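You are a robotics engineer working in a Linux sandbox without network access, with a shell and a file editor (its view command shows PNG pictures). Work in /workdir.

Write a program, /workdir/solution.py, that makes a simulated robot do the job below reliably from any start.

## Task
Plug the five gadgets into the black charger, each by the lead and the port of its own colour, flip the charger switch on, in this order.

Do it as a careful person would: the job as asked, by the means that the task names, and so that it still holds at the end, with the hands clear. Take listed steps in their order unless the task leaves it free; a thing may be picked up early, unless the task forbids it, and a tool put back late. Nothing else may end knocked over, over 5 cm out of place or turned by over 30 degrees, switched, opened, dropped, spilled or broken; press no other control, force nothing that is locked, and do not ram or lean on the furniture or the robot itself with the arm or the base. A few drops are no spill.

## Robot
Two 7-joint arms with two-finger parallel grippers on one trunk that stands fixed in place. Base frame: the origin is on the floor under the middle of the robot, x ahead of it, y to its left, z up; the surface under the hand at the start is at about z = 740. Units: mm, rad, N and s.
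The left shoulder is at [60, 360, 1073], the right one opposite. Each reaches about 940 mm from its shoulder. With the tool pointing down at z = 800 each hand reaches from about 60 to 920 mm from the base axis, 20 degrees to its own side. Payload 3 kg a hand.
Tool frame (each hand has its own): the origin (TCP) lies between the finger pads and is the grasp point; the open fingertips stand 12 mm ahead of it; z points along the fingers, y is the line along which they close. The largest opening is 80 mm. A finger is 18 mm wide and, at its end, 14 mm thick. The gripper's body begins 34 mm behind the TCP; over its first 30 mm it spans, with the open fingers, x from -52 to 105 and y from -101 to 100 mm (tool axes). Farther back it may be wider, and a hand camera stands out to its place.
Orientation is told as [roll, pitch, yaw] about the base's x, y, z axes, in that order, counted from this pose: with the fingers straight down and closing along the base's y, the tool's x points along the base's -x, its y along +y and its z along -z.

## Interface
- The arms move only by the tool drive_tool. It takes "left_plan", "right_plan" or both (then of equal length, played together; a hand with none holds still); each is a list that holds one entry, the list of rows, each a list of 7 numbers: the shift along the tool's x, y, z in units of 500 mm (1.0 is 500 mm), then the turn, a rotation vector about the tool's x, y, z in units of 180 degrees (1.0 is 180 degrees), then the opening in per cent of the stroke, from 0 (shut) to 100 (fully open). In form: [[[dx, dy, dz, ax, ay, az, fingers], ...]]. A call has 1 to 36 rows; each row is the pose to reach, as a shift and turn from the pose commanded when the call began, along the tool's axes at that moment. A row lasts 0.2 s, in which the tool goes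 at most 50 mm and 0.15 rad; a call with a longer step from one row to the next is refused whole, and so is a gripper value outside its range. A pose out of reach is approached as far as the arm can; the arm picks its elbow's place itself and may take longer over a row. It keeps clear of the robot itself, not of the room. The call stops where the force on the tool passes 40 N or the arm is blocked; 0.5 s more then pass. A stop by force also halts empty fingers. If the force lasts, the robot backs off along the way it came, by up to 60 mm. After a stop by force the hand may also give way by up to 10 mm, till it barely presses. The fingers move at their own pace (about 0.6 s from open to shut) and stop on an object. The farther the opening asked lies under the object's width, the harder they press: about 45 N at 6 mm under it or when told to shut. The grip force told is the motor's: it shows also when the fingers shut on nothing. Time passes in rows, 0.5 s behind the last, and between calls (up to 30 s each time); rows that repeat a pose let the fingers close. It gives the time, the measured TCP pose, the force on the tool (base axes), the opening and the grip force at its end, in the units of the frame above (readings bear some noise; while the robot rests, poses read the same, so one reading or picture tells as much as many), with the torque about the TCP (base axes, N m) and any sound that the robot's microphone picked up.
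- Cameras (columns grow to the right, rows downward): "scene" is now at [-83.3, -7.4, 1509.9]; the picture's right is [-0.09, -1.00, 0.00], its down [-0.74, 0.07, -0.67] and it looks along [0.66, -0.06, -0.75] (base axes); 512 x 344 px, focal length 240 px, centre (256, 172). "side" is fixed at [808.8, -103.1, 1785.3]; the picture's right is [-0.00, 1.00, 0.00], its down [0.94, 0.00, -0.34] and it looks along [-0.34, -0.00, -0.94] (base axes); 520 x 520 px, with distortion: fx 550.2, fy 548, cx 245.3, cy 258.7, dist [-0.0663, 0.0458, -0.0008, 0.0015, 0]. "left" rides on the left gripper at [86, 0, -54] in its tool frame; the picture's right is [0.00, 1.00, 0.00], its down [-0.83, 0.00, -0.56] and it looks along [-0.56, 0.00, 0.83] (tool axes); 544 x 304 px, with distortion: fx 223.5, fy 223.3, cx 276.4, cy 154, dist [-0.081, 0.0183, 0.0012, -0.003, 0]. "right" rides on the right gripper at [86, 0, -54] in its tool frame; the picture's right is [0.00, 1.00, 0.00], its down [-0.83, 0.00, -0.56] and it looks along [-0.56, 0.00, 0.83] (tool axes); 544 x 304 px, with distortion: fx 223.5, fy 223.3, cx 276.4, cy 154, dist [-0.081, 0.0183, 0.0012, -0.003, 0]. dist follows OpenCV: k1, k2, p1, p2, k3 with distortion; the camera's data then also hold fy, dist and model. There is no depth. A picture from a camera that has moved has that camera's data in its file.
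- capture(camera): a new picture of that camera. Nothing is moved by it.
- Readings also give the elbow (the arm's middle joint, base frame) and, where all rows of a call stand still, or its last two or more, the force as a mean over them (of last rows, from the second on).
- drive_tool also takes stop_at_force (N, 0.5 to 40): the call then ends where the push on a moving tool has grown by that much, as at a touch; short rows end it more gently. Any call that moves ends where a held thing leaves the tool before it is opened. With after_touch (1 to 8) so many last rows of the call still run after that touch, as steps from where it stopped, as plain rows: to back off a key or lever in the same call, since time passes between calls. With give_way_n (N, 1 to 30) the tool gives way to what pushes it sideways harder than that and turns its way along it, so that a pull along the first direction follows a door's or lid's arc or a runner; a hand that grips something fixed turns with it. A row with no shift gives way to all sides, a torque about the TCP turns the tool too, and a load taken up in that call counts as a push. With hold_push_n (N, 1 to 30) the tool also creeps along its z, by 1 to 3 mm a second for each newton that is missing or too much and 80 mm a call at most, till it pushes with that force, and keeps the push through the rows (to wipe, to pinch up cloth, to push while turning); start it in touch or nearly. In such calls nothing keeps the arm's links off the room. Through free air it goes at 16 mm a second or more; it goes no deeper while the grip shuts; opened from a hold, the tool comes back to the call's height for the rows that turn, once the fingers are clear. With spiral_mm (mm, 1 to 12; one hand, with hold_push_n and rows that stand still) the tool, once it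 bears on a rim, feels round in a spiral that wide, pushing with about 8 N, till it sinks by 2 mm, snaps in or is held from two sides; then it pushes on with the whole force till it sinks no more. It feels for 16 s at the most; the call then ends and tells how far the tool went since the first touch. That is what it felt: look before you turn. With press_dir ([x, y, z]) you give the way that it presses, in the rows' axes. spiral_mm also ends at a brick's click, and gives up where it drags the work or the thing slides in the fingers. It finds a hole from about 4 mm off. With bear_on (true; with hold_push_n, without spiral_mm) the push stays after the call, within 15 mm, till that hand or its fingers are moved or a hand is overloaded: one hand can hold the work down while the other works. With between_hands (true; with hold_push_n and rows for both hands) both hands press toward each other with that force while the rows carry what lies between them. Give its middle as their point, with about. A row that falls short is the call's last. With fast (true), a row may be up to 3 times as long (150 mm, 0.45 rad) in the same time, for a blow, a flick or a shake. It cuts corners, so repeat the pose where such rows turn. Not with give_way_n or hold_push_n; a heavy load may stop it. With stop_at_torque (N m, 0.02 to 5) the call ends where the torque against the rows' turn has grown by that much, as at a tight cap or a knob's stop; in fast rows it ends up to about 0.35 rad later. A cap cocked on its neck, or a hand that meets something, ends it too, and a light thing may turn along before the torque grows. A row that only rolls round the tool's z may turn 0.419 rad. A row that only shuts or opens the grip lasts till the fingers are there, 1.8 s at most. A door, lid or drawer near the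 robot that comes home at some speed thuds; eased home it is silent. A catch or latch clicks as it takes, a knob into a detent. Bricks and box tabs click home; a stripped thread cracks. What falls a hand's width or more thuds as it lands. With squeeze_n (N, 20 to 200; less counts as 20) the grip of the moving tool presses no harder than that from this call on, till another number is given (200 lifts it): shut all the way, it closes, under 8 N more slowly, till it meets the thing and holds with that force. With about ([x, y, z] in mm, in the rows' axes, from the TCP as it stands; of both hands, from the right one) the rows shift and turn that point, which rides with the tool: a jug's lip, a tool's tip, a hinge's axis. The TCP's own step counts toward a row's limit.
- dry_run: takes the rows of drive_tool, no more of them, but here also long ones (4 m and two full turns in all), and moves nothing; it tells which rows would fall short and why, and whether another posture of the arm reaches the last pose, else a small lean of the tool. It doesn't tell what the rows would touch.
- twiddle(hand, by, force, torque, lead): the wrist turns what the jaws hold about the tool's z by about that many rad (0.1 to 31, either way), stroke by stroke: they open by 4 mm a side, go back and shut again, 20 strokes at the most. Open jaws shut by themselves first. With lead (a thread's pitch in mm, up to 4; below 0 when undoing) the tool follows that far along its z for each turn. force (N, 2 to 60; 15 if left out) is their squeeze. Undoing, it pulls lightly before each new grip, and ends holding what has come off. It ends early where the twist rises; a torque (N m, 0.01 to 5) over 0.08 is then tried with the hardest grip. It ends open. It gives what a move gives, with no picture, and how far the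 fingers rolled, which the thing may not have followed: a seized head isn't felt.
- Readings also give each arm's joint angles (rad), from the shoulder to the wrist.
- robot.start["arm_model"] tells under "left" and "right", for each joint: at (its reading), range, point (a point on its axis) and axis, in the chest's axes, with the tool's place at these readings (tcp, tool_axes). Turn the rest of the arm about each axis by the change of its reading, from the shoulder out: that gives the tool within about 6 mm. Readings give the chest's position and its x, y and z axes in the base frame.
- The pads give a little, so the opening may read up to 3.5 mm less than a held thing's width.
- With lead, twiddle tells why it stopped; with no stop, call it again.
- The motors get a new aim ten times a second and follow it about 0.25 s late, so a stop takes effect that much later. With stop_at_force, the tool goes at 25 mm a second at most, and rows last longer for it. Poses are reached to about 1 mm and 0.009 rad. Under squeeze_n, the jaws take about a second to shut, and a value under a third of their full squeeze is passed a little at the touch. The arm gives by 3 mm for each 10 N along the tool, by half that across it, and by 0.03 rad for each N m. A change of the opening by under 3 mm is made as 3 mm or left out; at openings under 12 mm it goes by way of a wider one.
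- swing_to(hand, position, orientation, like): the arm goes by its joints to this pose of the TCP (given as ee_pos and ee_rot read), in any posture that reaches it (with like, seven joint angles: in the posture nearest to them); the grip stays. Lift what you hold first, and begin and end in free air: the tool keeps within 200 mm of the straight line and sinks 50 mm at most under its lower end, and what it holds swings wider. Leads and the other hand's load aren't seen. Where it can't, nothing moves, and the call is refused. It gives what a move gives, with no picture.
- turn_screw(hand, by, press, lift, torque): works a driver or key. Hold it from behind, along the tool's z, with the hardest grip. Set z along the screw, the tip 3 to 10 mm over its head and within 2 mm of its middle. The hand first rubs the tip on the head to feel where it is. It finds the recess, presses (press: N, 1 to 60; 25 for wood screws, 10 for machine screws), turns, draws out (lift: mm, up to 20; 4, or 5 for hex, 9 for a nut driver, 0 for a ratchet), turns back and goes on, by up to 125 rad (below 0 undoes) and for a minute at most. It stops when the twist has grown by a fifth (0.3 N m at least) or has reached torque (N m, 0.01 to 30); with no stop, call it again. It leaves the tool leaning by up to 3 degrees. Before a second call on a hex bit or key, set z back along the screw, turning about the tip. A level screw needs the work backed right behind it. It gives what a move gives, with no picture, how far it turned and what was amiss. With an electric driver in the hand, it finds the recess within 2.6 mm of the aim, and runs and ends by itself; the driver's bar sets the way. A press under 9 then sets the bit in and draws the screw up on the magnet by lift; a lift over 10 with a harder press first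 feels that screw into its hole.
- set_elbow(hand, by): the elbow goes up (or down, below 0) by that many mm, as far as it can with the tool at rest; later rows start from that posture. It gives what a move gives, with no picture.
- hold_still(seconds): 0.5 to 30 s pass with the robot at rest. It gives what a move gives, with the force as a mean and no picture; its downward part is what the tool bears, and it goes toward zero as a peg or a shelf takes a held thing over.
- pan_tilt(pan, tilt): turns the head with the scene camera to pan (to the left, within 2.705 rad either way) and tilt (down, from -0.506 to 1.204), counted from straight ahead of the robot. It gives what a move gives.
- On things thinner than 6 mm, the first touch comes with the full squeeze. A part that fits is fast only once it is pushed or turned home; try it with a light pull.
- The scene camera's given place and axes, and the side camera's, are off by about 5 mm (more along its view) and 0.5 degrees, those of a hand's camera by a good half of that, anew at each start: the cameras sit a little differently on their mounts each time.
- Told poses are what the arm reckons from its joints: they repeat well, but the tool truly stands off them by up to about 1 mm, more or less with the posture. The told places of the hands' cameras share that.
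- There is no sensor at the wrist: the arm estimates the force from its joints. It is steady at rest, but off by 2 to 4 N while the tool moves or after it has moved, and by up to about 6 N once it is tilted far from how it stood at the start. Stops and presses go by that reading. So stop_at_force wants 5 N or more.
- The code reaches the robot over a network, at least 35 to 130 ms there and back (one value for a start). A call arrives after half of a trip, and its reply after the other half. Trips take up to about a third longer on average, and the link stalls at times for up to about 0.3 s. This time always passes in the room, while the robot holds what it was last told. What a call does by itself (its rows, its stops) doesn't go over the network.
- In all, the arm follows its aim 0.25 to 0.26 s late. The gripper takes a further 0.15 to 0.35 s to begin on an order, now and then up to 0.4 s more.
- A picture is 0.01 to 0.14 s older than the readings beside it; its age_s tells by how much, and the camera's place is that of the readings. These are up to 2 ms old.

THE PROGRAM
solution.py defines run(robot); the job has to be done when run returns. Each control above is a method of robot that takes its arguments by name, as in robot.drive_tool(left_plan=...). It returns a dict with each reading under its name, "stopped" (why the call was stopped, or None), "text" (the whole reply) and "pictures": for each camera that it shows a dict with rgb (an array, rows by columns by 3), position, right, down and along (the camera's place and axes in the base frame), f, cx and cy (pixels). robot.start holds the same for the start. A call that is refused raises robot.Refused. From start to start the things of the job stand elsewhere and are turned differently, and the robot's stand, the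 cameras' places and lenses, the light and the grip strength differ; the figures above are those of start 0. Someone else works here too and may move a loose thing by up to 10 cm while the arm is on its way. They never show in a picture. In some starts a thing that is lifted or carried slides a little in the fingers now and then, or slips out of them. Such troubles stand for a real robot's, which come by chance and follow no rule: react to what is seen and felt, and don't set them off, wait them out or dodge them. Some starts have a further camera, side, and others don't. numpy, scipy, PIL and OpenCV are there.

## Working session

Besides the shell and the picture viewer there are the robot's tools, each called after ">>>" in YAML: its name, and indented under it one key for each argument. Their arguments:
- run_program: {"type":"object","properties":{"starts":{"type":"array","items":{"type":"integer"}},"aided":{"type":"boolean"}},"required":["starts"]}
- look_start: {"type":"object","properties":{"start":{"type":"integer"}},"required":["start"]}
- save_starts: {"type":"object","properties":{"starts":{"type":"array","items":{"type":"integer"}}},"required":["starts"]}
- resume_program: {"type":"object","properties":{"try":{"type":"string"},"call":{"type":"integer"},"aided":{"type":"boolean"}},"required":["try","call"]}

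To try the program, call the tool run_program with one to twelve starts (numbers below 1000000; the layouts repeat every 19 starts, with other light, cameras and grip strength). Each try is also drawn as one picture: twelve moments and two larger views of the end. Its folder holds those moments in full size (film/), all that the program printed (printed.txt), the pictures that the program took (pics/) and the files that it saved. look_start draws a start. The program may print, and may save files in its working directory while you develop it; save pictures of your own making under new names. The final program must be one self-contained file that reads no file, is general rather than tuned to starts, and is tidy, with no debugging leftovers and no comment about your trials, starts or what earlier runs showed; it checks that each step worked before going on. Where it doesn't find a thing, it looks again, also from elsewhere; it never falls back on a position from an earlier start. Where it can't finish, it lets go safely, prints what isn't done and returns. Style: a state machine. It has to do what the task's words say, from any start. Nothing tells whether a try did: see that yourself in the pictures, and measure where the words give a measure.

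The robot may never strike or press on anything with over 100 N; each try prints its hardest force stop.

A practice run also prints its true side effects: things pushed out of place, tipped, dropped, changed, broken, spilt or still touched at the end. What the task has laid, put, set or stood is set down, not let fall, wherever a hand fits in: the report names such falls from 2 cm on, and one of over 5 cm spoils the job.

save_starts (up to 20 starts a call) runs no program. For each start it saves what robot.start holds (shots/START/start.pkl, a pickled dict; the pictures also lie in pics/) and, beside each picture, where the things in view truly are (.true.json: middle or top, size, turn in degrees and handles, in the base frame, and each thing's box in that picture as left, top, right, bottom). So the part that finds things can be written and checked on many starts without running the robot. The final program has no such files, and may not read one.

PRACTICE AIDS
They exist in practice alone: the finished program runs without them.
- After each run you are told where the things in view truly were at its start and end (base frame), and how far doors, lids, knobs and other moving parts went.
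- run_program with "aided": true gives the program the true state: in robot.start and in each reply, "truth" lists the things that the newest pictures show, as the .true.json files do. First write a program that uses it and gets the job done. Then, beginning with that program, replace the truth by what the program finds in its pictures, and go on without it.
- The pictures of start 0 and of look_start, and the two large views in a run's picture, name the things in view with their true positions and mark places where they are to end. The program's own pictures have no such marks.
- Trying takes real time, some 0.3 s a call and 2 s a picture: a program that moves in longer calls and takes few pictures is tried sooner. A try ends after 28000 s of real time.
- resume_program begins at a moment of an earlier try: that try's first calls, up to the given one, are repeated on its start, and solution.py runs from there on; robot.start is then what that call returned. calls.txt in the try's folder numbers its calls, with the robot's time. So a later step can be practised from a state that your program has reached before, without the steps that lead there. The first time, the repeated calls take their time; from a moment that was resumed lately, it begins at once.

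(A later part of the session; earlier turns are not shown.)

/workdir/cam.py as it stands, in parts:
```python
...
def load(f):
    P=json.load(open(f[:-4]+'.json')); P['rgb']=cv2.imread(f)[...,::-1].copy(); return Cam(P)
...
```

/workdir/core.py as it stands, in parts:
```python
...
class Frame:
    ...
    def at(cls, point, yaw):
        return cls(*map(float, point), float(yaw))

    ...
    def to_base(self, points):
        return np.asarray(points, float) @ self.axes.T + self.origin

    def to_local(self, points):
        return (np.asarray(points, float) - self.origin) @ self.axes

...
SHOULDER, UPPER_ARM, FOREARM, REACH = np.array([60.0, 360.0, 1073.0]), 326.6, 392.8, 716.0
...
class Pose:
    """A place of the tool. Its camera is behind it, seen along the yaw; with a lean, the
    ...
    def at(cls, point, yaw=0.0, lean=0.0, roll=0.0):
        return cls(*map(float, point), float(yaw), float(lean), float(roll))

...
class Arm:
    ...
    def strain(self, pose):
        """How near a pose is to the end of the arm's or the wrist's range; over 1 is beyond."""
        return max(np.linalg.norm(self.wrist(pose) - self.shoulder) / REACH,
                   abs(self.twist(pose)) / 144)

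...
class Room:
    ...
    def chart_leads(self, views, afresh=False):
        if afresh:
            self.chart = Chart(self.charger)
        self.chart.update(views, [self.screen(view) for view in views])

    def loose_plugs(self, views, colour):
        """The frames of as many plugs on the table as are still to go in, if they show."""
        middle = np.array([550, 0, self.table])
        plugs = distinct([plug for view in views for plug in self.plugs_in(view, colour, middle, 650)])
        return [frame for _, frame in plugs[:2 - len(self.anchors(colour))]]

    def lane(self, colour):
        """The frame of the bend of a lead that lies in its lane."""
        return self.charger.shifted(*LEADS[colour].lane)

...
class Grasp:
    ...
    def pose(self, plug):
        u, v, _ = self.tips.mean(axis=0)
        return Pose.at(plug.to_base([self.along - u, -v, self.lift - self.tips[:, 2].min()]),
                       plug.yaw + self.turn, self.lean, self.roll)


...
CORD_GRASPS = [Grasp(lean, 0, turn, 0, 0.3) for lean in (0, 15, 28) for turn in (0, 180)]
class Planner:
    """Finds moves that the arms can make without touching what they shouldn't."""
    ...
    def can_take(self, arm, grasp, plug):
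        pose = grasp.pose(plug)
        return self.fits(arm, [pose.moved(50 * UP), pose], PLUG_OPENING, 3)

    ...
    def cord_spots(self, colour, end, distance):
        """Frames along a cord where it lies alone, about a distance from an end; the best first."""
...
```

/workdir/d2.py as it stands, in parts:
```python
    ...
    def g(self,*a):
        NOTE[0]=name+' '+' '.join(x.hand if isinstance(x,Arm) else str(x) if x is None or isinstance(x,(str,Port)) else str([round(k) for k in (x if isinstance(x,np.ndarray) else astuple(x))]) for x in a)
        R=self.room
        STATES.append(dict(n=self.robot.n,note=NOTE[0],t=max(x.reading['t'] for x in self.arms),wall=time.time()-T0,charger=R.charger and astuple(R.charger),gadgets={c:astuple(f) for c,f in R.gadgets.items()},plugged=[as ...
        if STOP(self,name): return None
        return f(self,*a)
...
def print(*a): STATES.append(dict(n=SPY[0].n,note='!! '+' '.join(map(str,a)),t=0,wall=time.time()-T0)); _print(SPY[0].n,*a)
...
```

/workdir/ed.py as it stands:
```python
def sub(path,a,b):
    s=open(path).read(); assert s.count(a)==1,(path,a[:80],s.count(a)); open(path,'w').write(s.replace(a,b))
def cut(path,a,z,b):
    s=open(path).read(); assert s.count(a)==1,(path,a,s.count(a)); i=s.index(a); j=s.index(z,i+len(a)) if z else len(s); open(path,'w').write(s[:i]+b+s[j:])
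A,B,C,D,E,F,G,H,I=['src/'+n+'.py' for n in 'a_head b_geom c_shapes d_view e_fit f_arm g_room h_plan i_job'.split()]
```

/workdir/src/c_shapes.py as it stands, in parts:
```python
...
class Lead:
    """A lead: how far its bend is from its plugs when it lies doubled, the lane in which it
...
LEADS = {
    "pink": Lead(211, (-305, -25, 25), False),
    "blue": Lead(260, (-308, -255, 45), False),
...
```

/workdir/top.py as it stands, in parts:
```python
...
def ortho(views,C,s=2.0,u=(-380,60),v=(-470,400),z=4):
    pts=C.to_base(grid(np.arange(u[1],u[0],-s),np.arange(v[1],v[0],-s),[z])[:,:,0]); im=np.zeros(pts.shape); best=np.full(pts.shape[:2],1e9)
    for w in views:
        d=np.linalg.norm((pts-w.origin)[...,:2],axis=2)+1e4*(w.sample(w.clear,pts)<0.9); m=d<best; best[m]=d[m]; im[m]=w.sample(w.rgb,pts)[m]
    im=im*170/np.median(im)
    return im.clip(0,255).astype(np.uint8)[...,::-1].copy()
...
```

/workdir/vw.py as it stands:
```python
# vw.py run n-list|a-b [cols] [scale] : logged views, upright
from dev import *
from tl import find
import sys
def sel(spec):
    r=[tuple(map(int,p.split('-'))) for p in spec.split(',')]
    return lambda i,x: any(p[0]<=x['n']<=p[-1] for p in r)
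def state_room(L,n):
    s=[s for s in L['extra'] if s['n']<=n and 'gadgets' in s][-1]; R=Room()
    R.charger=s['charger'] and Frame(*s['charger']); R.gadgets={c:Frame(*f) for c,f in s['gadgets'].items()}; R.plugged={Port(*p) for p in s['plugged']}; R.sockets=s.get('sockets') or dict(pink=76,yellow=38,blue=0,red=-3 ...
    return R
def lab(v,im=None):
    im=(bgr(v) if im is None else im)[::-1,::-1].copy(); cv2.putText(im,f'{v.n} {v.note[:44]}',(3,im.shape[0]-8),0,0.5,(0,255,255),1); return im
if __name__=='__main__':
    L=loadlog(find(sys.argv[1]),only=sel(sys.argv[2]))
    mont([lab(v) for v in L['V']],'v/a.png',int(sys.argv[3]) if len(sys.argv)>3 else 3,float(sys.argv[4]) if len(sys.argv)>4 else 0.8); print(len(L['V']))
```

```bash
cd /workdir && cat src/i_job.py
```

```text
# --------------------------------------------------------------------------- the job

class Trouble(Exception):
    """A step didn't work; the hand lets go and the room is looked at anew."""


class Job:
    """The state machine. Each state does its step, checks it, and returns the next state."""
    MAX_STEPS, MAX_SETBACKS = 300, 22

    def __init__(self, robot):
        self.robot, self.room = robot, Room()
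        self.arms = [Arm(robot, hand) for hand in HANDS]
        self.plan = Planner(self.room, self.arms)
        self.setbacks, self.times_laid = Counter(), Counter()
        self.waiting = set()
        self.subject = None
        self.resting_height = None
        self.switched_on = False

    def run(self):
        state = self.survey
        for _ in range(self.MAX_STEPS):
            try:
                state = state()
            except (Trouble, self.robot.Refused) as trouble:
                state = self.setback(self.subject, trouble, self.recover)
            if state is None or sum(self.setbacks.values()) > self.MAX_SETBACKS:
                break
        self.finish()

    def setback(self, subject, what, state):
        print(what)
        self.setbacks[subject] += 1
        return state

    # ---- moving about

    def move(self, *poses, **options):
        if not self.arm.move(*poses, **options):
            raise Trouble(f"The {self.arm.hand} hand was stopped on its way.")

    def go(self, *goals, opening=None, step=45.0):
        """Take the working arm on a free path to the first of the poses that it can reach. The
        tool only leans out beyond the line of the forearm with the elbow aside, for then the
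        wrist can turn over."""
        arm = self.arm
        if not goals:
            raise Trouble("There is no room for the hand.")
        if arm.bend(goals[0]) < 6 and arm.elbow_aside < 130:
            arm.raise_elbow(-60)
        for halfway, by in ((False, 0), (False, -80), (False, 300), (True, 300), (False, -80)):
            if halfway:
                yaw = (arm.aim.yaw + arm.wound(goals[0]).yaw) / 2
                self.travel([Pose.at(arm.aim.position + [ahead, 0, 60], yaw) for ahead in (0, 70, -70)],
                            opening, step)
            if by:
                arm.raise_elbow(by)
            if self.travel(goals, opening, step):
                return
        raise Trouble(f"The {arm.hand} hand has no free path.")

    def travel(self, goals, opening, step):
        arm = self.arm
        for goal in goals:
            for path in self.plan.routes(arm, goal, arm.opening if opening is None else opening):
                if arm.reaches(*path):
                    self.move(*path, opening=opening, step=step, rest=1)
                    arm.reckon()
                    return True
        return False

    def look_from(self, *poses, **options):
        self.go(*poses, **options)
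        return self.arm.look()

    def park(self):
        """Take the working arm up and out to its side, in the plain posture."""
        arm = self.arm
        pose = Pose(590, arm.side * 500, 1080)
        if np.linalg.norm(arm.aim.position - pose.position) > 10:
            high = [replace(arm.aim, x=arm.aim.x - back).at_least(1070) for back in (0, 70, 140)]
            self.go(pose, *high, opening=80)
        if np.linalg.norm(arm.aim.position - pose.position) > 10 or arm.contorted:
            arm.swing_to(pose)

    def work_with(self, arm):
        if arm is not self.arm:
            self.park()
            self.arm = arm

    def let_go(self):
        """Set down whatever the hand holds, open it and draw it back."""
        arm = self.arm
        if self.resting_height is not None and arm.width > 0.5:
            arm.move(replace(arm.aim, z=self.resting_height), step=4, stop_at_force=10)
        self.resting_height = None
        if arm.opening == 0:
            arm.grip(PLUG_OPENING if arm.width < 20 else 80)
        arm.move(arm.aim.moved(-45 * arm.aim.rotation[:, 2]), step=15)

    # ---- states: finding things

    def survey(self):
        """Find the charger and the gadgets, each time from somewhat different places."""
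        room, views, self.subject = self.room, [], "survey"
        shift = min(self.setbacks["survey"], 1) * 50 * heading(137 * self.setbacks["survey"])
        for arm in (self.arm, *self.arms):
            self.arm = arm
            self.park()
        for arm in self.arms:
            self.work_with(arm)
            poses = (Pose(560, arm.side * 380, 1010), Pose(700, arm.side * 260, 1030, 0, -15),
                     Pose(560, arm.side * 250, 1030, 0, -35), Pose(580, arm.side * 30, 1010))
            own = [self.look_from(pose.moved(shift * [0.4, 1, 0]), pose, opening=80) for pose in poses]
            if not (arm.camera.mount.any() or calibrate(own)):
                return self.setback("survey", "The fingers don't show clearly.", self.survey)
            views += own[1:]
        room.charger = room.charger or find_charger(views, room.table)
        if room.charger is None:
            return self.setback("survey", "The charger isn't found.", self.survey)
        if missing := room.find_gadgets(views):
            return self.setback("survey", f"Gadgets not found: {', '.join(missing)}.", self.survey)
        return self.arrange

    def recover(self):
        self.let_go()
        return self.survey

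    def sight_gadget(self, colour):
        """Look at a gadget from close by."""
        view = self.look_from(*self.plan.gadget_sights(self.arm, colour), opening=80)
        if self.room.fit_gadget([view], colour, self.room.gadgets[colour]) < 0.4:
            raise Trouble(f"The {colour} gadget isn't where it was.")

    # ---- states: backing the gadgets

    def unbacked(self):
        """The gadgets that don't stand in their slots. One with its plug in only has to keep out
        of the way."""
        room, slots = self.room, self.plan.slots()

        def in_place(colour):
            gap, v, turn = room.stance(colour)
            if Port(colour, False) in room.plugged:
                return gap < 15 and abs(turn) < 10 or self.setbacks[colour, "arrange"]
            return room.is_backed(colour) and abs(v - slots[colour]) < 8

        return [colour for colour in COLOURS if not in_place(colour)]

    def arrange(self):
        """Choose the next gadget to back against the batten, and the way to do it."""
        room, plan, slots = self.room, self.plan, self.plan.slots()
        todo = [(colour, arm) for colour in self.unbacked()
                for arm in plan.nearer_first(room.gadgets[colour].origin)]
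        if not todo:
            return self.sort if room.sockets else self.identify
        pushes = [(self.setbacks[colour, "push"], push[1] > 0,
                   arm is not plan.nearer_first(room.gadgets[colour].origin)[0],
                   arm is not self.arm, push[1] - room.stance(colour)[0], colour, arm)
                  for colour, arm in todo if self.setbacks[colour, "push"] % 3 < 2
                  and (push := plan.push(arm, colour, slots[colour]))]
        if pushes:
            return partial(self.push, *min(pushes, key=lambda push: push[:5])[5:])
        for colour, arm in sorted(todo, key=lambda job: (room.stance(job[0])[0] < -8,
                                                         -abs(plan.drift(job[0])[0] - slots[job[0]]))):
            if any(plan.carry(arm, colour, goal) for goal in plan.stages(colour, slots[colour])):
                return partial(self.carry, colour, arm)
        colour = todo[0][0]
        return self.setback((colour, "arrange"), f"The {colour} gadget can't be brought to the batten.",
                            self.survey)

    def push(self, colour, arm):
        """Push a gadget back with the fingertips, which also turns it square."""
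        room, self.subject = self.room, (colour, "push")
        self.work_with(arm)
        self.sight_gadget(colour)
        push = self.plan.push(arm, colour, self.plan.slots()[colour])
        if push is None or colour not in self.unbacked():
            return self.arrange
        (above, start, *path), left = push
        forward, gap = heading(path[-1].yaw), room.stance(colour)[0]
        self.go(above, opening=PUSH_OPENING)
        self.move(start, step=15)
        arm.move(*path, step=4, stop_at_force=12)
        felt = (not left and (arm.measured.position - path[-1].position) @ forward > -9
                and arm.press(path[-1], forward, lead=3.5, limit=10) < 10)
        here = arm.measured
        room.gadgets[colour] = Frame(here.x, here.y, room.table, here.yaw).shifted(PUSH_TIP)
        self.move(arm.aim.moved(-15 * forward), arm.aim.moved(40 * UP - 35 * forward), step=15)
        self.sight_gadget(colour)
        if felt and room.stance(colour)[0] < 9 and abs(room.stance(colour)[2]) < 5:
            room.backed[colour] = room.gadgets[colour]
        elif room.stance(colour)[0] > gap - 6:
            return self.setback(self.subject, f"The {colour} gadget didn't slide.", self.arrange)
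        return self.arrange

    def carry(self, colour, arm):
        """Lift a gadget a little and set it down in or nearer to its slot. If it meets anything,
        put it back."""
        plan, self.subject = self.plan, (colour, "carry")
        self.work_with(arm)
        self.sight_gadget(colour)
        goal, poses = next(((goal, poses) for goal in plan.stages(colour, plan.slots()[colour])
                            if (poses := plan.carry(arm, colour, goal))), (None, None))
        if poses is None:
            return self.arrange
        above, grip, *path, end = poses
        self.go(above, opening=80)
        self.move(grip, step=5, stop_at_force=10)
        arm.grip(0)
        if abs(arm.width - GADGETS[colour].hold_width) > 8:
            raise Trouble(f"The fingers didn't get the {colour} gadget.")
        self.resting_height = grip.z
        self.move(path[0], step=8)
        if not (arm.move(*path[1:], step=8, stop_at_force=12) and self.set_down(end)):
            if arm.width < 2:
                raise Trouble(f"The {colour} gadget slipped from the fingers.")
            way = path[:1] + between(path, 8, 3)
            done = np.argmin([np.linalg.norm(pose.position - arm.aim.position) for pose in way])
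            self.move(*way[done::-1], step=8)
            self.set_down(grip)
            self.setback(self.subject, f"The {colour} gadget met something on its way.", None)
        self.room.gadgets[colour] = replace(plan.held(colour, arm.aim, goal.yaw - end.yaw),
                                            z=self.room.table)
        self.resting_height = None
        arm.grip(80)
        self.move(arm.aim.moved(45 * UP), step=15)
        self.setbacks[colour, "push"] += -self.setbacks[colour, "push"] % 3
        self.sight_gadget(colour)
        return self.arrange

    def set_down(self, pose):
        """Lower what the hand holds till it touches. False if that is well above the table."""
        self.arm.move(pose.moved(-2 * UP), step=3, stop_at_force=9)
        return self.arm.measured.z < pose.z + 18

    def identify(self):
        """Look at the charger from the front to learn the colour of each port."""
        charger, self.subject = self.room.charger, "rings"
        point = [-70, 0, 130] + min(self.setbacks["rings"], 1) * 25 * heading(137 * self.setbacks["rings"])
        poses = [Pose.at(charger.to_base(point + [u, 0, 0]), charger.yaw, 15) for u in (0, -30)]
        if not self.room.read_rings(self.look_from(*poses, opening=80)):
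            return self.setback("rings", "The colours of the charger's ports don't show.", self.identify)
        return self.sort

    # ---- states: sorting the leads

    def overview(self):
        """Chart the leads on the working hand's side, after a setback from other places, and see
        that the gadgets there haven't moved."""
        room, side, setbacks = self.room, self.arm.side, sum(self.setbacks.values())
        poses = [Pose.at(room.charger.to_base([-125, side * v, 290])
                         + min(setbacks, 1) * 25 * heading(137 * setbacks), 0, -27) for v in (340, 30)]
        poses.sort(key=lambda pose: abs(pose.y - self.arm.aim.y))
        views = [self.look_from(pose, pose.moved([-50, 40 * side, 0]), opening=80) for pose in poses]
        if not all(room.still_there(views, colour) for colour in COLOURS
                   if room.in_sight(views, colour)):
            raise Trouble("A gadget isn't where it was.")
        room.chart_leads(views, afresh=True)
        return views

    def sort(self):
        """Choose the next lead to lay in its lane. Waiting there, it is clear of the others and
        won't come under a lead that is plugged in before it."""
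        room, self.subject = self.room, "leads"
        todo = [colour for colour in reversed(LEADS)
                if colour not in self.waiting and not room.anchors(colour)]
        if not todo:
            return self.choose
        side = -GADGETS[todo[0]].side
        self.work_with(self.arms[side < 0])
        views = self.overview()
        if self.unbacked():
            return self.arrange
        self.waiting |= {colour for colour in todo if room.in_lane(colour) or self.times_laid[colour] > 2}
        todo = [colour for colour in todo if colour not in self.waiting and GADGETS[colour].side != side]
        if not todo:
            return self.sort
        colour = min(todo, key=lambda colour: (self.times_laid[colour], room.lane_clutter(colour)))
        plugs = [plug.origin for plug in room.loose_plugs(views, colour)]
        return partial(self.shelve, colour,
                       np.mean(plugs, axis=0) if plugs else self.plan.hiding_place(colour, 0))

    def shelve(self, colour, plugs):
        """Lift a lead by its bend and lay it in its lane."""
        self.subject = colour, "lane"
        self.times_laid[colour] += 1
        if plugs is None or not self.hoist(partial(self.plan.lane_hoists, colour=colour, plugs=plugs)):
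            self.setback(self.subject, f"The {colour} lead can't be laid in its lane.", None)
        return self.sort

    def hoist(self, ways):
        """Move a lead by its cord, in the first of the planned ways that an arm can follow after
        a closer look. False if there is none, or the fingers miss the cord."""
        arms = sorted(self.arms, key=lambda arm: arm is not self.arm)
        arm, (_, spot, _) = next(((arm, way) for arm in arms for way in ways(arm)), (None, [None] * 3))
        if arm is None:
            return False
        self.work_with(arm)
        self.sight_table(spot)
        for grasp, spot, path in itertools.islice(ways(arm), 8):
            if arm.reaches(arm.wound(grasp.pose(spot)), *path):
                held = self.pinch(grasp, spot) < 7.5 and 0.5 < arm.width < 6
                if held:
                    self.move(*path[:4], step=22, rest=4)
                    self.move(*path[4:], step=15)
                self.let_go()
                return held
        return False

    # ---- states: plugging in

    def next_port(self, colour):
        return next((port for port in PORTS
                     if port.colour == colour and port not in self.room.plugged), None)

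    def choose(self):
        """Look over the table and choose the next plug. A lead is finished before the next is
        begun, unless it gives much trouble."""
        room, plan, self.subject = self.room, self.plan, "leads"
        ports = [port for port in map(self.next_port, LEADS) if port]
        if not ports:
            return self.inspect
        port = min(ports, key=lambda port: self.setbacks[port.colour] // 7)
        colour = port.colour
        if not room.anchors(colour):
            self.work_with(plan.nearer_first(room.lane(colour).shifted(LEADS[colour].half).origin)[0])
        for arm in sorted(self.arms, key=lambda arm: arm is not self.arm):
            self.work_with(arm)
            if plugs := room.loose_plugs(self.overview(), colour):
                break
        if self.unbacked():
            return self.arrange
        if not plugs:
            return self.setback(colour, f"No {colour} plug shows.", partial(self.tow, port, None))
        options = []
        for plug in plugs:
            aside = abs(plug.to_local(room.frame(port).origin)[1])
            cost = 45 * (not plan.lies_free(plug)) + aside
            for arm in plan.nearer_first(plug.origin):
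                cost_of_arm = 90 * self.setbacks[port, arm] + 20 * (arm is not self.arm)
                if plan.firm_grasp(arm, plug, port):
                    options.append((cost + cost_of_arm, plug, arm))
                elif any(plan.can_take(arm, grasp, plug) for grasp in ANY_GRASPS):
                    options.append((cost + cost_of_arm + 60, plug, arm))
            options.append((cost + 1000, plug, None))
        _, plug, arm = min(options, key=lambda option: option[0])
        if arm is None:
            return self.setback(colour, f"A {colour} plug is hard to get at.",
                                partial(self.tow, port, plug))
        return partial(self.pick, port, plug, arm)

    def sight_table(self, frame):
        """Look at a place on the table from close by."""
        view = self.look_from(*self.plan.plug_sights(self.arm, frame), opening=PLUG_OPENING)
        self.room.chart_leads([view])
        return view

    def pinch(self, grasp, frame):
        """Feel for the table and shut the fingers just over it. Returns how much higher than
        expected they came down; if that is on something thick, they stay open."""
        arm = self.arm
        self.go(grasp.pose(frame).moved(50 * UP))
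        pose = arm.wound(grasp.pose(frame))
        floor = pose.z - grasp.lift
        self.move(replace(pose, z=floor + 15), step=15)
        arm.move(replace(pose, z=floor - 2.5), step=1.5, rest=2, stop_at_force=10)
        high = arm.measured.z - floor
        if high < 7.5:
            self.resting_height = floor + (high + 0.7 if high > 2.5 else high + grasp.lift)
            arm.move(replace(pose, z=self.resting_height), step=5)
            arm.grip(0)
        return high

    def tow(self, port, plug):
        """Bring a plug that doesn't show, or that the fingers can't get at, into the open by its
        cord."""
        self.subject = colour = port.colour
        end = plug.origin if plug else self.plan.hiding_place(colour, self.setbacks[colour])
        if end is not None:
            self.hoist(partial(self.plan.end_hoists, port=port, end=end))
        return self.choose

    def pick(self, port, plug, arm):
        """Take up a plug: for its port if it lies free and this hand gets there, else to lay it
        down where that is so."""
        plan, colour, self.subject = self.plan, port.colour, (port, arm)
        self.work_with(arm)
        found = self.room.plugs_in(self.sight_table(plug), colour, plug.origin, 60)
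        if not found:
            return self.setback(colour, f"The {colour} plug isn't where it was.", self.choose)
        plug = min((frame for _, frame in found), key=plug.distance)
        firm = plan.lies_free(plug) and plan.firm_grasp(arm, plug, port)
        grasps = itertools.chain([firm] if firm else [], plan.loose_grasps(arm, plug))
        grasp = next((grasp for grasp in itertools.islice(grasps, 8)
                      if arm.reaches(arm.wound(grasp.pose(plug)))), None)
        if grasp is None:
            return self.setback(colour, f"The fingers have no room at the {colour} plug.",
                                partial(self.tow, port, plug))
        high = self.pinch(grasp, plug)
        if not 8 < arm.width < 13:
            self.let_go()
            return self.setback(colour, f"The fingers didn't get the {colour} plug alone.",
                                partial(self.tow, port, plug))
        self.move(arm.aim.moved(45 * UP), step=15)
        if grasp is firm and high < 2 and 10 < arm.width < 12:
            return partial(self.insert, port, grasp)
        return partial(self.lay, port, plug, grasp)

    def lay(self, port, plug, grasp):
        """Lay the held plug on a clear place, with its lead trailing behind it."""
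        arm, plan = self.arm, self.plan
        place = plan.resting_place(arm, grasp, plug, port)
        if place is None:
            self.let_go()
            return self.setback(port.colour, f"There is no place to lay the {port.colour} plug.",
                                partial(self.tow, port, plug))
        self.go(grasp.pose(place.shifted(-LAYING_RUN)).moved(35 * UP), step=25)
        self.move(arm.wound(grasp.pose(place)).moved(12 * UP), step=15)
        self.let_go()
        self.times_laid[port] += 1
        if self.times_laid[port] % 3 == 0:
            return self.setback(port.colour, f"The {port.colour} plug won't lie free.",
                                partial(self.tow, port, place))
        taker = min(plan.nearer_first(self.room.frame(port).origin), key=lambda taker: (
            not plan.firm_grasp(taker, place, port), self.setbacks[port, taker]))
        return partial(self.pick, port, place, taker)

    def sight_port(self, port, lean):
        """The frame of a port, from its ring as the hand with the plug sees it, or None."""
        room, frame, views = self.room, self.room.frame(port), []
        places = SOCKETS - room.sockets[port.colour] if port.on_charger else [0]
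        for point in PORT_SIGHTS:
            views.append(self.look_from(Pose.at(frame.to_base(point), frame.yaw, lean), step=25))
            if not port.on_charger and len(views) == 1:
                seen = room.fit_gadget(views, port.colour, frame) > 0.3
                if not (seen and room.is_backed(port.colour)):
                    return None
                frame = replace(room.frame(port), yaw=room.charger.yaw)
            if fit := fit_rings(views, frame, places, port.on_charger, (2, 3, 1, 0.01)):
                return fit
        return None

    def push_home(self, line):
        """Push the held plug ever harder along a line. True once it meets a hard stop in the port."""
        arm, forward, depths = self.arm, heading(line.yaw), [-np.inf]
        for lead in (3.5, 6, 8.5, 10, 11.5):
            depths.append(arm.press(line, forward, lead, limit=7))
            (before, depth), push = depths[-2:], -arm.force @ forward
            inside = depth > -3 or depth > max(-6, depths[1] + 3)
            stopped = lead > 6 and inside and (depth < before + 0.3 or depth > before + 3 and push > 26)
            if stopped or push > 31 or depth >= 7 or lead >= 6 and depth < -7:
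                break
        arm.move(line.moved((depth + 0.5) * forward), step=2)
        return stopped

    def insert(self, port, grasp):
        """Put the held plug into its port, push it home, and see that it stays there."""
        arm, room = self.arm, self.room
        frame = self.sight_port(port, grasp.lean)
        if frame is None:
            self.go(grasp.pose(room.frame(port).shifted(-150)).moved(45 * UP), step=25)
            raise Trouble(f"The ring of {port} isn't where it was.")
        forward, side = heading(frame.yaw), heading(frame.yaw + 90)
        home = arm.wound(grasp.pose(seat_in(frame)))
        for left, up in ((0, 0), (0, 2.5), (0, -2.5), (2.5, 0), (-2.5, 0)):
            line = home.moved(left * side + up * UP)
            self.move(line.moved(-(PIN + 6) * forward), step=10, rest=1)
            arm.reckon()
            self.move(line.moved(-(PIN + 1) * forward), step=2)
            if self.push_home(line):
                break
        else:
            self.move(home.moved(-40 * forward), home.moved(-70 * forward + 20 * UP), step=10)
            return self.setback(port.colour, f"The plug doesn't go into {port}.",
                                partial(self.lay, port, room.frame(port).shifted(-100), grasp))
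        self.resting_height = None
        room.plugged.add(port)
        self.let_go()
        self.check_port(port)
        return self.choose

    def check_port(self, port):
        """See whether a plug is in its port, from a second place if need be."""
        frame = self.room.frame(port)
        for v in (25, -25):
            poses = [Pose.at(frame.to_base([u, v, z]), frame.yaw, lean)
                     for u, z, lean in ((-50, 130, 0), (-60, 190, 0), (-80, 130, 15), (-90, 250, 0))]
            view = self.look_from(*self.plan.fitting(self.arm, poses, PLUG_OPENING), opening=PLUG_OPENING)
            if self.room.shows_plug([view], port):
                return True
        self.room.plugged.discard(port)
        return self.setback(port.colour, f"There is no plug in {port}.", False)

    def inspect(self):
        """See that every plug is still in before the switch is touched."""
        self.subject = "ports"
        for port in sorted(PORTS, key=lambda port: -self.arm.side * self.room.frame(port).y):
            self.work_with(self.plan.nearer_first(self.room.frame(port).origin)[0])
            self.check_port(port)
        return self.switch if len(self.room.plugged) == len(PORTS) else self.choose

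    def switch(self):
        arm, pose = self.plan.switch_press()
        self.work_with(arm)
        sights = [Pose.at(self.room.charger.to_base(p), 0, l) for p, l in (((-60, -40, 130), 10), ((0, -50, 230), -10))]
        for s in sights: self.look_from(s, opening=80)
        self.go(pose.moved(30 * UP), opening=0)
        pose = arm.wound(pose)
        self.move(pose.moved(4 * UP), step=8)
        arm.press(pose, -UP, 3, 8)
        arm.press(pose, -UP, 6, 8)
        self.move(pose.moved(30 * UP), step=10)
        for s in sights: self.look_from(s, opening=80)
        self.switched_on = True
        return None

    def finish(self):
        """Let go, take the hands away and tell what isn't done."""
        try:
            if self.resting_height is not None:
                self.let_go()
            self.park()
        except (Trouble, self.robot.Refused) as trouble:
            print(trouble)
        undone = [f"{port} has no plug in it" for port in PORTS if port not in self.room.plugged]
        undone += ["the charger isn't switched on"] * (not self.switched_on)
        print("Not done: " + "; ".join(undone) + "." if undone else "All is plugged in and on.")


def run(robot):
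    Job(robot).run()
```

```bash
cd /workdir && cat src/f_arm.py; cat t30.py; cat hook.py d2.py mk.sh; cat top.py tl.py
```

```text
# --------------------------------------------------------------------------- arms

FINGERS_DOWN = np.diag([-1.0, 1.0, -1.0])
SHOULDER, UPPER_ARM, FOREARM, REACH = np.array([60.0, 360.0, 1073.0]), 326.6, 392.8, 716.0
PLAIN_POSTURE = [0.0, 0.3, 0.0, 1.8, 0.0, 1.1, 0.0]


@dataclass(frozen=True)
class Pose:
    """A place of the tool. Its camera is behind it, seen along the yaw; with a lean, the
    fingers point forward as well as down, and with a roll to the left."""
    x: float
    y: float
    z: float
    yaw: float = 0.0
    lean: float = 0.0
    roll: float = 0.0

    @classmethod
    def at(cls, point, yaw=0.0, lean=0.0, roll=0.0):
        return cls(*map(float, point), float(yaw), float(lean), float(roll))

    @cached_property
    def position(self):
        return np.array([self.x, self.y, self.z])

    @cached_property
    def rotation(self):
        return Rotation.from_euler("ZYX", [self.yaw, -self.lean, self.roll],
                                   degrees=True).as_matrix() @ FINGERS_DOWN

    def moved(self, shift):
        return Pose.at(self.position + shift, self.yaw, self.lean, self.roll)

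    def at_least(self, height):
        return replace(self, z=max(self.z, height))


def between(poses, step, turn):
    """Poses along a path, at most a step and a turn apart, without the first."""
    path = []
    for start, end in zip(poses, poses[1:]):
        first, change = np.array(astuple(start)), np.subtract(astuple(end), astuple(start))
        count = int(np.ceil(max(np.linalg.norm(change[:3]) / step,
                                np.abs(change[3:]).sum() / turn, 1e-6)))
        path += [Pose(*(first + change * (k + 1) / count)) for k in range(count)]
    return path


@lru_cache
def hand_points(opening):
    """The hand's surface in the tool frame: first the fingers, then all the rest."""
    fingers = np.vstack([np.vstack([corners, (corners[:8] + corners[8:]) / 2])
                         for corners in finger_solids(opening)])
    camera = [(x, y, z) for y in (-14, 0, 14) for x, z in (
        (96, -47), (77, -60), (108, -66), (89, -79), (86, -53), (102, -56), (70, -71), (70, -85),
        (55, -77), (55, -91), (40, -83), (40, -97))]
    return fingers, np.vstack([surface((-21, 21, -101, 101, -100, -34)), camera,
                               surface((-31, 31, -96, 96, -165, -100), 16),
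                               surface((-52, -30, -18, 18, -81, -45))])


class Arm:
    """One arm, moved to poses in the base frame."""

    def __init__(self, robot, hand):
        self.robot, self.hand = robot, hand
        self.side = 1 if hand == "left" else -1
        self.shoulder = SHOULDER * [1, self.side, 1]
        self.reading = robot.start
        self.aim = Pose(0, 0, 0)
        self.aim = self.measured
        self.opening = self.width
        self.camera = Camera(robot.start["pictures"][hand], self.aim)

    def read(self, name):
        return np.array(self.reading[f"{self.hand}_{name}"], float)

    @property
    def measured(self):
        roll, pitch, yaw = np.degrees(self.read("ee_rot"))
        return Pose.at(self.read("ee_pos"), self.aim.yaw + wrap(yaw - self.aim.yaw), -pitch, roll)

    @property
    def width(self):
        return float(self.read("grip_width"))

    @property
    def force(self):
        return self.read("contact_force")

    def twist(self, pose):
        """The wrist's turn from the middle of its range."""
        return wrap(pose.yaw + 45 * self.side)

    def wound(self, pose):
        """The pose with its yaw counted within the wrist's range."""
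        return replace(pose, yaw=self.twist(pose) - 45 * self.side)

    def wrist(self, pose):
        axis = pose.rotation[:, 2]
        flange = pose.position - 207 * axis
        inward = self.shoulder - flange
        inward -= axis * (inward @ axis)
        return flange + 88 * inward / np.linalg.norm(inward)

    def strain(self, pose):
        """How near a pose is to the end of the arm's or the wrist's range; over 1 is beyond."""
        return max(np.linalg.norm(self.wrist(pose) - self.shoulder) / REACH,
                   abs(self.twist(pose)) / 144)

    def bend(self, pose):
        """How far the tool is bent in from the line of the forearm, with the elbow up."""
        line = self.wrist(pose) - self.shoulder
        length = np.linalg.norm(line)
        cosine = (length ** 2 + FOREARM ** 2 - UPPER_ARM ** 2) / (2 * length * FOREARM)
        return np.degrees(np.arccos(line @ pose.rotation[:, 2] / length) - np.arccos(min(cosine, 1)))

    @property
    def elbow_aside(self):
        """How far the elbow is from the upright plane through the shoulder and the wrist."""
        normal = np.cross(UP, self.wrist(self.aim) - self.shoulder)
        return abs((self.read("elbow") - self.shoulder) @ normal) / np.linalg.norm(normal)

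    def raise_elbow(self, by):
        self.reading = self.robot.set_elbow(hand=self.hand, by=by)

    @property
    def contorted(self):
        return np.abs(self.read("joint angles")[[0, 2, 4]]).max() > 0.9

    def swing_to(self, pose):
        """Go to a pose by the joints, ending in the plain posture."""
        self.reading = self.robot.swing_to(
            hand=self.hand, position=pose.position.tolist(), like=PLAIN_POSTURE,
            orientation=np.radians([pose.roll, -pose.lean, pose.yaw]).tolist())
        self.aim = pose
        self.reckon()

    def balls(self, pose, opening, fingers=True):
        """Centres and radii of balls that outline the hand, the wrist and the forearm."""
        tips, rest = hand_points(round(opening))
        points = (np.vstack([tips, rest]) if fingers else rest) @ pose.rotation.T + pose.position
        wrist = self.wrist(pose)
        forearm = self.shoulder + 250 * UP - wrist
        thick = ([pose.position - back * pose.rotation[:, 2] for back in (140, 175, 210)]
                 + [wrist + length * forearm / np.linalg.norm(forearm) for length in (0, 60, 130)])
        return np.vstack([points, thick]), np.r_[np.zeros(len(points)), 50, 55, 55, 70, 70, 70]

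    def plan(self, path):
        axes = self.aim.rotation
        return {f"{self.hand}_plan": [[
            [*map(float, (pose.position - self.aim.position) @ axes / 500),
             *map(float, Rotation.from_matrix(axes.T @ pose.rotation).as_rotvec() / np.pi),
             float(np.clip(self.opening / 0.8, 0, 100))] for pose in path]]}

    def reaches(self, *poses):
        """Whether the arm could follow a path from where it is."""
        path = between((self.aim,) + poses, 250, 40)
        try:
            return "fall short" not in self.robot.dry_run(**self.plan(path))["text"]
        except self.robot.Refused:
            return False

    def move(self, *poses, opening=None, step=45.0, rest=0, **options):
        """Follow a path and rest for some rows. False if the arm is stopped or falls short."""
        if opening is not None:
            self.opening = opening
        path = between((self.aim,) + poses, step, min(8.0, step / 3))
        path += [poses[-1] if poses else self.aim] * rest
        for first in range(0, len(path), 22):
            part = path[first:first + 22]
            self.reading = self.robot.drive_tool(**self.plan(part), **options)
            self.aim = part[-1]
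            if self.reading["stopped"] or "out of reach" in self.reading["text"] or self.lag > 14:
                self.aim = self.measured
                return False
        return True

    @property
    def lag(self):
        return float(np.linalg.norm(self.aim.position - self.measured.position))

    def reckon(self):
        """At rest in free air, correct the aim on record by the measured pose."""
        share = 1.0 if self.lag > 1.5 else 0.4
        self.aim = Pose(*np.average([astuple(self.aim), astuple(self.measured)], axis=0,
                                    weights=[1 - share, share]))

    def press(self, start, direction, lead, limit):
        """Push along the line from a pose, never aiming more than a lead ahead of the tool, till
        it gets no farther or passes a limit. Returns how far along the line it is."""
        before, depth = -np.inf, (self.measured.position - start.position) @ direction
        while before + 0.3 < depth < limit:
            self.move(start.moved((depth + lead) * direction), step=2, rest=1)
            before, depth = depth, (self.measured.position - start.position) @ direction
        return float(depth)

    def grip(self, opening, **options):
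        """Open or shut the fingers and wait for them."""
        self.move(opening=opening, rest=6, **options)

    def look(self):
        picture = self.robot.capture(camera=self.hand)["pictures"][self.hand]
        return View(self.camera, picture, self.width)
from top import *
VS=pickle.load(open('v/ov.pkl','rb'))
class A(Arm):
    def __init__(s,side): s.side=side; s.shoulder=SHOULDER*[1,side,1]; s.hand='LR'[side<0]
for r,(R,V) in VS.items():
    R.chart_leads(V,True); P=Planner(R,[A(1),A(-1)]); print(r,round(R.charger.x),round(R.charger.y))
    for c in LEADS:
        t=time.time(); pl=np.mean([p.origin for p in R.loose_plugs(V,c)],axis=0); arm=P.arms[GADGETS[c].side>0]
        w=next(P.lane_hoists(arm,c,pl),None)
        print('  ',c,R.in_lane(c),round(R.lane_clutter(c),3),w and (w[0].lean,w[0].turn,R.charger.to_local(w[1].origin).round()[:2],'off',round(LEADS[c].half-np.linalg.norm(w[1].origin-pl)),'yaw',round(w[2][0].yaw),round(w[2][-1].yaw),'z',round(w[2][2].z),round(max(map(arm.strain,w[2])),2)),round(time.time()-t,1))


import pickle, time
LOG = []
_look = Arm.look
def look(self):
    v = _look(self)
    P = self.robot.last_picture
    LOG.append(dict(hand=self.hand, n=self.robot.n, tool=v.tool, opening=v.opening, mount=self.camera.mount.copy(), t=self.reading['t'],
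                    pic={k: x for k, x in P.items() if k != 'rgb'}, png=cv2.imencode('.png', P['rgb'])[1].tobytes(), note=NOTE[0]))
    return v
NOTE = ['']
Arm.look = look
class Spy:
    def __init__(s, r):
        s.r = r; s.n = 0; s.start = r.start; s.Refused = r.Refused; s.calls = []
    def __getattr__(s, name):
        f = getattr(s.r, name)
        def g(**kw):
            s.n += 1
            out = f(**kw)
            if name == 'capture': s.last_picture = out['pictures'][kw['camera']]
            s.calls.append((s.n, name, kw, {k: x for k, x in out.items() if k != 'pictures'}))
            return out
        return g
def dump(spy, extra=None):
    pickle.dump(dict(views=LOG, calls=spy.calls, start={k: x for k, x in spy.start.items() if k != 'pictures'},
                     pics={h: spy.start['pictures'][h] for h in HANDS}, extra=extra), open('log.pkl', 'wb'))
#HOOK
STATES=[]
def _wrap(name):
    f=getattr(Job,name)
    def g(self,*a):
        NOTE[0]=name+' '+' '.join(x.hand if isinstance(x,Arm) else str(x) if x is None or isinstance(x,(str,Port)) else str([round(k) for k in (x if isinstance(x,np.ndarray) else astuple(x))]) for x in a)
        R=self.room
        STATES.append(dict(n=self.robot.n,note=NOTE[0],t=max(x.reading['t'] for x in self.arms),wall=time.time()-T0,charger=R.charger and astuple(R.charger),gadgets={c:astuple(f) for c,f in R.gadgets.items()},plugged=[astuple(p) for p in R.plugged],sockets=dict(R.sockets)))
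        if STOP(self,name): return None
        return f(self,*a)
    setattr(Job,name,g)
T0=time.time()
for _n in [n for n in 'survey recover arrange push carry identify sort shelve choose tow pick lay insert inspect switch confirm reseat'.split() if hasattr(Job,n)]: _wrap(_n)
_print=print
def print(*a): STATES.append(dict(n=SPY[0].n,note='!! '+' '.join(map(str,a)),t=0,wall=time.time()-T0)); _print(SPY[0].n,*a)
SPY=[None]
def STOP(job,name): return #STOP
def run(robot):
    SPY[0]=spy=Spy(robot)
    try: Job(spy).run()
    finally: dump(spy,STATES)
#!/bin/bash
# mk.sh [stop condition]: dev build with logging
cd /workdir; ./build.sh
python - "$1" <<'P'
import sys
s=open('d2.py').read().replace('#HOOK',open('hook.py').read()).replace('#STOP',sys.argv[1] or 'False')
open('solution.py','w').write(open('core.py').read()+s)
P
python -c "import ast;ast.parse(open('solution.py').read())"
# top.py run ranges [cols]: rectified top views of the overview looks, with what was done next
from vw import *
def ortho(views,C,s=2.0,u=(-380,60),v=(-470,400),z=4):
    pts=C.to_base(grid(np.arange(u[1],u[0],-s),np.arange(v[1],v[0],-s),[z])[:,:,0]); im=np.zeros(pts.shape); best=np.full(pts.shape[:2],1e9)
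    for w in views:
        d=np.linalg.norm((pts-w.origin)[...,:2],axis=2)+1e4*(w.sample(w.clear,pts)<0.9); m=d<best; best[m]=d[m]; im[m]=w.sample(w.rgb,pts)[m]
    im=im*170/np.median(im)
    return im.clip(0,255).astype(np.uint8)[...,::-1].copy()
def short(n):
    w=n.split(); return w[0][:3]+'.'+w[2][0]+('C' if 'charger' in n else 'G')+(w[-1][0].upper() if w[0]=='pick' else '') if w[0] in('pick','lay','insert','tow') else '!' if w[0]=='!!' else w[0][:4]
if __name__=='__main__':
    f=sel(sys.argv[2]); L=loadlog(find(sys.argv[1]),only=lambda i,x:f(i,x) and x['note'].startswith('choose')); ims=[]
    S=L['extra']; st=[s['n'] for s in S if s['note'].startswith('choose')]; G={}
    for v in L['V']: G.setdefault(max(n for n in st if n<v.n),[]).append(v)
    for n,vs in G.items():
        im=ortho(vs,state_room(L,n).charger); nx=min([k for k in st if k>n]+[1e9])
        cv2.putText(im,str(n)+' '+' '.join(short(s['note']) for s in S if n<s['n']<=nx and not s['note'].startswith('choose')),(3,im.shape[0]-6),0,0.45,(0,0,255),1); ims.append(im)
    mont(ims,'v/a.png',int(sys.argv[3]) if len(sys.argv)>3 else 4,1.0); print(len(ims))
import sys,glob,pickle,numpy as np
def find(r): return sorted(glob.glob(f'runs/*{r}'))[-1]
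def tl(r,a=0,b=99999):
    L=pickle.load(open(find(r)+'/log.pkl','rb')); 
    print(' | '.join(f"{s['n']} {s['note'].replace(' port of the charger','C').replace(' gadget','G').replace('the ','').replace(', 740','').replace(', ',',')}" for s in L['extra'] if a<=s['n']<=b and s['note'].strip() not in('arrange','choose'))[:int(sys.argv[4]) if len(sys.argv)>4 else 2500], 'wall',round(L['extra'][-1]['wall']))
def calls(r,a,b):
    L=pickle.load(open(find(r)+'/log.pkl','rb'))
    for n,name,kw,o in L['calls']:
        if a<=n<=b:
            if name=='drive_tool':
                h='left' if 'left_plan' in kw else 'right'; rows=kw[h+'_plan'][0]
                print(n,h[0],len(rows),o[h+'_ee_pos'],np.degrees(o[h+'_ee_rot']).round(1),'F',o[h+'_contact_force'],'w',o[h+'_grip_width'],(o['stopped'] or '')[:75])
            elif name=='dry_run' and 'fall short' in o['text']: print(n,o['text'][:200])
            elif name=='capture': print(n,'cap')
if __name__=='__main__':
    if sys.argv[1]=='c': calls(sys.argv[2],int(sys.argv[3]),int(sys.argv[4]))
    else: tl(sys.argv[1],*map(int,sys.argv[2:4]))
```

```bash
cd /workdir && python - <<'P'
from ed import *
sub(C,'Lead(211, (-305, -25, 25), False)','Lead(211, (-305, -58, 25), False)')
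P
./mk.sh "name=='choose'" && python t30.py
```

```text
015_start209 663 -51
   pink False 0.035 (0, 0, array([-156., -370.]), 'off', 7, 'yaw', 0, -65, 'z', 1036, np.float64(0.8)) 0.5
   blue False 0.006 (0, 0, array([-238., -354.]), 'off', 4, 'yaw', 0, -45, 'z', 1081, np.float64(0.73)) 0.5
   yellow False 0.002 (0, 0, array([-75., 165.]), 'off', 8, 'yaw', -15, 0, 'z', 1059, np.float64(0.91)) 0.5
   red False 0.009 (15, 0, array([-47., 306.]), 'off', 4, 'yaw', -30, 0, 'z', 1117, np.float64(0.66)) 0.5
   green False 0.0 (0, 0, array([-167.,  354.]), 'off', 4, 'yaw', 0, 0, 'z', 1067, np.float64(0.56)) 0.4
015_start210 663 49
   pink False 0.087 (0, 0, array([-246., -284.]), 'off', 1, 'yaw', -30, -65, 'z', 1029, np.float64(0.87)) 0.5
   blue False 0.065 (0, 0, array([-144., -256.]), 'off', 11, 'yaw', 15, -45, 'z', 1088, np.float64(0.81)) 0.5
   yellow False 0.014 (0, 0, array([-107.,  228.]), 'off', 10, 'yaw', 0, 0, 'z', 1062, np.float64(0.74)) 0.5
   red False 0.004 (0, 0, array([-153.,  396.]), 'off', 14, 'yaw', 0, 0, 'z', 1125, np.float64(0.63)) 0.5
   green False 0.0 (0, 0, array([-226.,  296.]), 'off', 6, 'yaw', 0, 0, 'z', 1068, np.float64(0.51)) 0.5
015_start211 713 -100
   pink False 0.043 (0, 0, array([-162., -285.]), 'off', 2, 'yaw', 0, -65, 'z', 1030, np.float64(0.81)) 0.5
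   blue False 0.044 (0, 0, array([-266., -393.]), 'off', 5, 'yaw', -30, -45, 'z', 1082, np.float64(0.77)) 0.5
   yellow False 0.017 (0, 0, array([-82., 339.]), 'off', 3, 'yaw', 0, 0, 'z', 1055, np.float64(0.83)) 0.5
   red False 0.007 (15, 0, array([-46., 257.]), 'off', 26, 'yaw', -15, 0, 'z', 1140, np.float64(0.83)) 0.6
   green False 0.0 (0, 0, array([-104.,  378.]), 'off', 5, 'yaw', -60, 0, 'z', 1067, np.float64(0.64)) 0.4
015_start212 663 0
   pink False 0.006 (0, 0, array([-132., -255.]), 'off', 1, 'yaw', -30, -65, 'z', 1030, np.float64(0.83)) 0.6
   blue False 0.026 (0, 0, array([-296., -341.]), 'off', 1, 'yaw', -15, -45, 'z', 1079, np.float64(0.76)) 0.4
   yellow False 0.03 (0, 0, array([-97., 303.]), 'off', 6, 'yaw', 15, 0, 'z', 1057, np.float64(0.76)) 0.4
   red False 0.0 (0, 0, array([-121.,  408.]), 'off', 8, 'yaw', 0, 0, 'z', 1120, np.float64(0.63)) 0.5
   green False 0.0 (0, 0, array([-232.,  259.]), 'off', 6, 'yaw', 0, 0, 'z', 1068, np.float64(0.59)) 0.4
015_start213 614 -1
   pink False 0.048 (0, 0, array([-123., -249.]), 'off', 1, 'yaw', -15, -65, 'z', 1029, np.float64(0.77)) 0.5
   blue False 0.008 (0, 0, array([-149., -360.]), 'off', 2, 'yaw', 15, -45, 'z', 1079, np.float64(0.71)) 0.4
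   yellow False 0.033 (0, 0, array([-192.,  256.]), 'off', 12, 'yaw', 15, 0, 'z', 1064, np.float64(0.67)) 0.4
   red False 0.0 (0, 0, array([-142.,  448.]), 'off', 8, 'yaw', 15, 0, 'z', 1119, np.float64(0.64)) 0.4
   green False 0.0 (0, 0, array([-324.,  208.]), 'off', 33, 'yaw', -60, 0, 'z', 1096, np.float64(0.58)) 0.4
015_start214 664 1
   pink False 0.077 (28, 0, array([ -39., -300.]), 'off', 1, 'yaw', 30, -65, 'z', 1032, np.float64(0.86)) 0.5
   blue False 0.027 (0, 0, array([-321., -333.]), 'off', 2, 'yaw', -15, -45, 'z', 1079, np.float64(0.76)) 0.4
   yellow False 0.001 (0, 0, array([-159.,  238.]), 'off', 4, 'yaw', 0, 0, 'z', 1055, np.float64(0.73)) 0.5
   red False 0.01 (0, 0, array([-253.,  277.]), 'off', 21, 'yaw', -15, 0, 'z', 1132, np.float64(0.69)) 0.4
   green False 0.008 (0, 0, array([-238.,  348.]), 'off', 6, 'yaw', 0, 0, 'z', 1069, np.float64(0.51)) 0.4
015_start215 763 52
   pink False 0.066 None 1.6
   blue False 0.038 (0, 0, array([-192., -276.]), 'off', 31, 'yaw', -75, -45, 'z', 1108, np.float64(0.96)) 0.5
   yellow False 0.0 (0, 0, array([-112.,  208.]), 'off', 74, 'yaw', 75, 0, 'z', 1126, np.float64(0.86)) 0.6
   red False 0.0 (0, 0, array([-139.,  258.]), 'off', 61, 'yaw', 60, 0, 'z', 1172, np.float64(0.77)) 0.5
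   green False 0.0 (0, 0, array([-324.,  316.]), 'off', 95, 'yaw', -60, 0, 'z', 1157, np.float64(0.63)) 0.4
015_start216 764 -52
   pink False 0.064 (0, 0, array([-207., -322.]), 'off', 11, 'yaw', -60, -65, 'z', 1040, np.float64(0.92)) 0.5
   blue False 0.022 (0, 0, array([-195., -330.]), 'off', 16, 'yaw', -45, -45, 'z', 1093, np.float64(0.87)) 0.5
   yellow False 0.0 (0, 0, array([-222.,  206.]), 'off', 4, 'yaw', 30, 0, 'z', 1055, np.float64(0.91)) 0.5
   red False 0.0 (0, 0, array([-246.,  290.]), 'off', 9, 'yaw', 45, 0, 'z', 1120, np.float64(0.83)) 0.5
   green False 0.003 (0, 0, array([-294.,  282.]), 'off', 7, 'yaw', 0, 0, 'z', 1069, np.float64(0.69)) 0.4
015_start217 764 50
   pink False 0.091 (0, 0, array([ -48., -368.]), 'off', 5, 'yaw', 0, -65, 'z', 1033, np.float64(0.98)) 0.6
   blue False 0.0 (0, 0, array([-309., -240.]), 'off', 4, 'yaw', -15, -45, 'z', 1081, np.float64(0.91)) 0.5
   yellow False 0.012 (28, 0, array([-50., 246.]), 'off', 7, 'yaw', -30, 0, 'z', 1062, np.float64(0.72)) 0.5
   red False 0.0 (0, 0, array([-178.,  429.]), 'off', 4, 'yaw', 0, 0, 'z', 1116, np.float64(0.73)) 0.4
   green False 0.0 (0, 0, array([-323.,  357.]), 'off', 5, 'yaw', 30, 0, 'z', 1067, np.float64(0.57)) 0.5
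015_start218 713 -101
   pink False 0.028 (0, 0, array([ -64., -266.]), 'off', 6, 'yaw', -15, -65, 'z', 1035, np.float64(0.82)) 0.5
   blue False 0.001 (0, 0, array([-276., -372.]), 'off', 61, 'yaw', 75, 135, 'z', 1138, np.float64(0.86)) 0.3
   yellow False 0.015 (0, 0, array([-200.,  275.]), 'off', 4, 'yaw', 0, 0, 'z', 1055, np.float64(0.83)) 0.5
   red False 0.015 (15, 0, array([-63., 310.]), 'off', 4, 'yaw', -30, 0, 'z', 1117, np.float64(0.72)) 0.5
   green False 0.0 (0, 0, array([-146.,  404.]), 'off', 4, 'yaw', 0, 0, 'z', 1066, np.float64(0.63)) 0.5
```

```bash
cd /workdir && cat > t31.py <<'P'
from top import *
VS=pickle.load(open('v/ov.pkl','rb'))
class A(Arm):
    def __init__(s,side): s.side=side; s.shoulder=SHOULDER*[1,side,1]; s.hand='LR'[side<0]
R,V=VS['015_start215']; R.chart_leads(V,True); P=Planner(R,[A(1),A(-1)]); c='pink'; arm=P.arms[1]
pl=np.mean([p.origin for p in R.loose_plugs(V,c)],axis=0); print(R.charger.to_local(pl))
for s in P.cord_spots(c,pl,221)[:40:4]:
    print(R.charger.to_local(s.origin).round(),s.yaw,round(np.linalg.norm(s.origin-pl)),[P.can_take(arm,g,s) for g in CORD_GRASPS], [round(arm.strain(g.pose(s)),2) for g in CORD_GRASPS[::2]])
l=R.lane(c)
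for L in (241,260,290):
  print([round(arm.strain(Pose.at(l.to_base([L,0,L+35]),-65,lean)),3) for lean in (0,15,28)],[round(arm.strain(Pose.at(l.to_base([L,0,L+35]),0,lean)),3) for lean in (0,15,28)])
im=ortho(V,R.charger,1.5,v=(-650,650)); cv2.imwrite('v/a.png',im)
P
python t31.py
```

```text
[-110.66  -79.16    0.  ]
[-117. -252.    0.] 75 173 [True, False, True, False, np.True_, False] [np.float64(0.74), np.float64(0.71), np.float64(0.7)]
[-117. -246.    0.] 75 167 [True, False, True, False, np.True_, False] [np.float64(0.74), np.float64(0.71), np.float64(0.7)]
[-114. -243.    0.] 75 164 [True, False, True, False, np.True_, False] [np.float64(0.75), np.float64(0.72), np.float64(0.7)]
[-113. -237.    0.] 75 158 [True, False, True, False, np.True_, False] [np.float64(0.75), np.float64(0.72), np.float64(0.7)]
[-111. -230.    0.] 75 150 [True, False, True, False, np.True_, False] [np.float64(0.76), np.float64(0.73), np.float64(0.71)]
[-111. -226.    0.] 75 147 [True, False, True, False, np.True_, False] [np.float64(0.76), np.float64(0.73), np.float64(0.71)]
[-116. -241.    0.] -90 162 [True, True, True, True, np.True_, np.True_] [0.94, 0.94, 0.94]
[-116. -238.    0.] 60 159 [True, False, True, False, np.True_, False] [np.float64(0.75), np.float64(0.7), np.float64(0.68)]
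[-113. -240.    0.] 75 161 [True, False, True, False, np.True_, False] [np.float64(0.75), np.float64(0.72), np.float64(0.7)]
[-121. -262.    0.] 60 184 [True, False, np.True_, False, np.True_, False] [np.float64(0.73), np.float64(0.69), np.float64(0.66)]
[np.float64(0.97), np.float64(0.987), np.float64(1.002)] [np.float64(0.97), np.float64(0.908), np.float64(0.86)]
[np.float64(1.001), np.float64(1.018), np.float64(1.032)] [np.float64(1.001), np.float64(0.938), np.float64(0.89)]
[np.float64(1.052), np.float64(1.067), np.float64(1.08)] [np.float64(1.052), np.float64(0.988), np.float64(0.937)]
```

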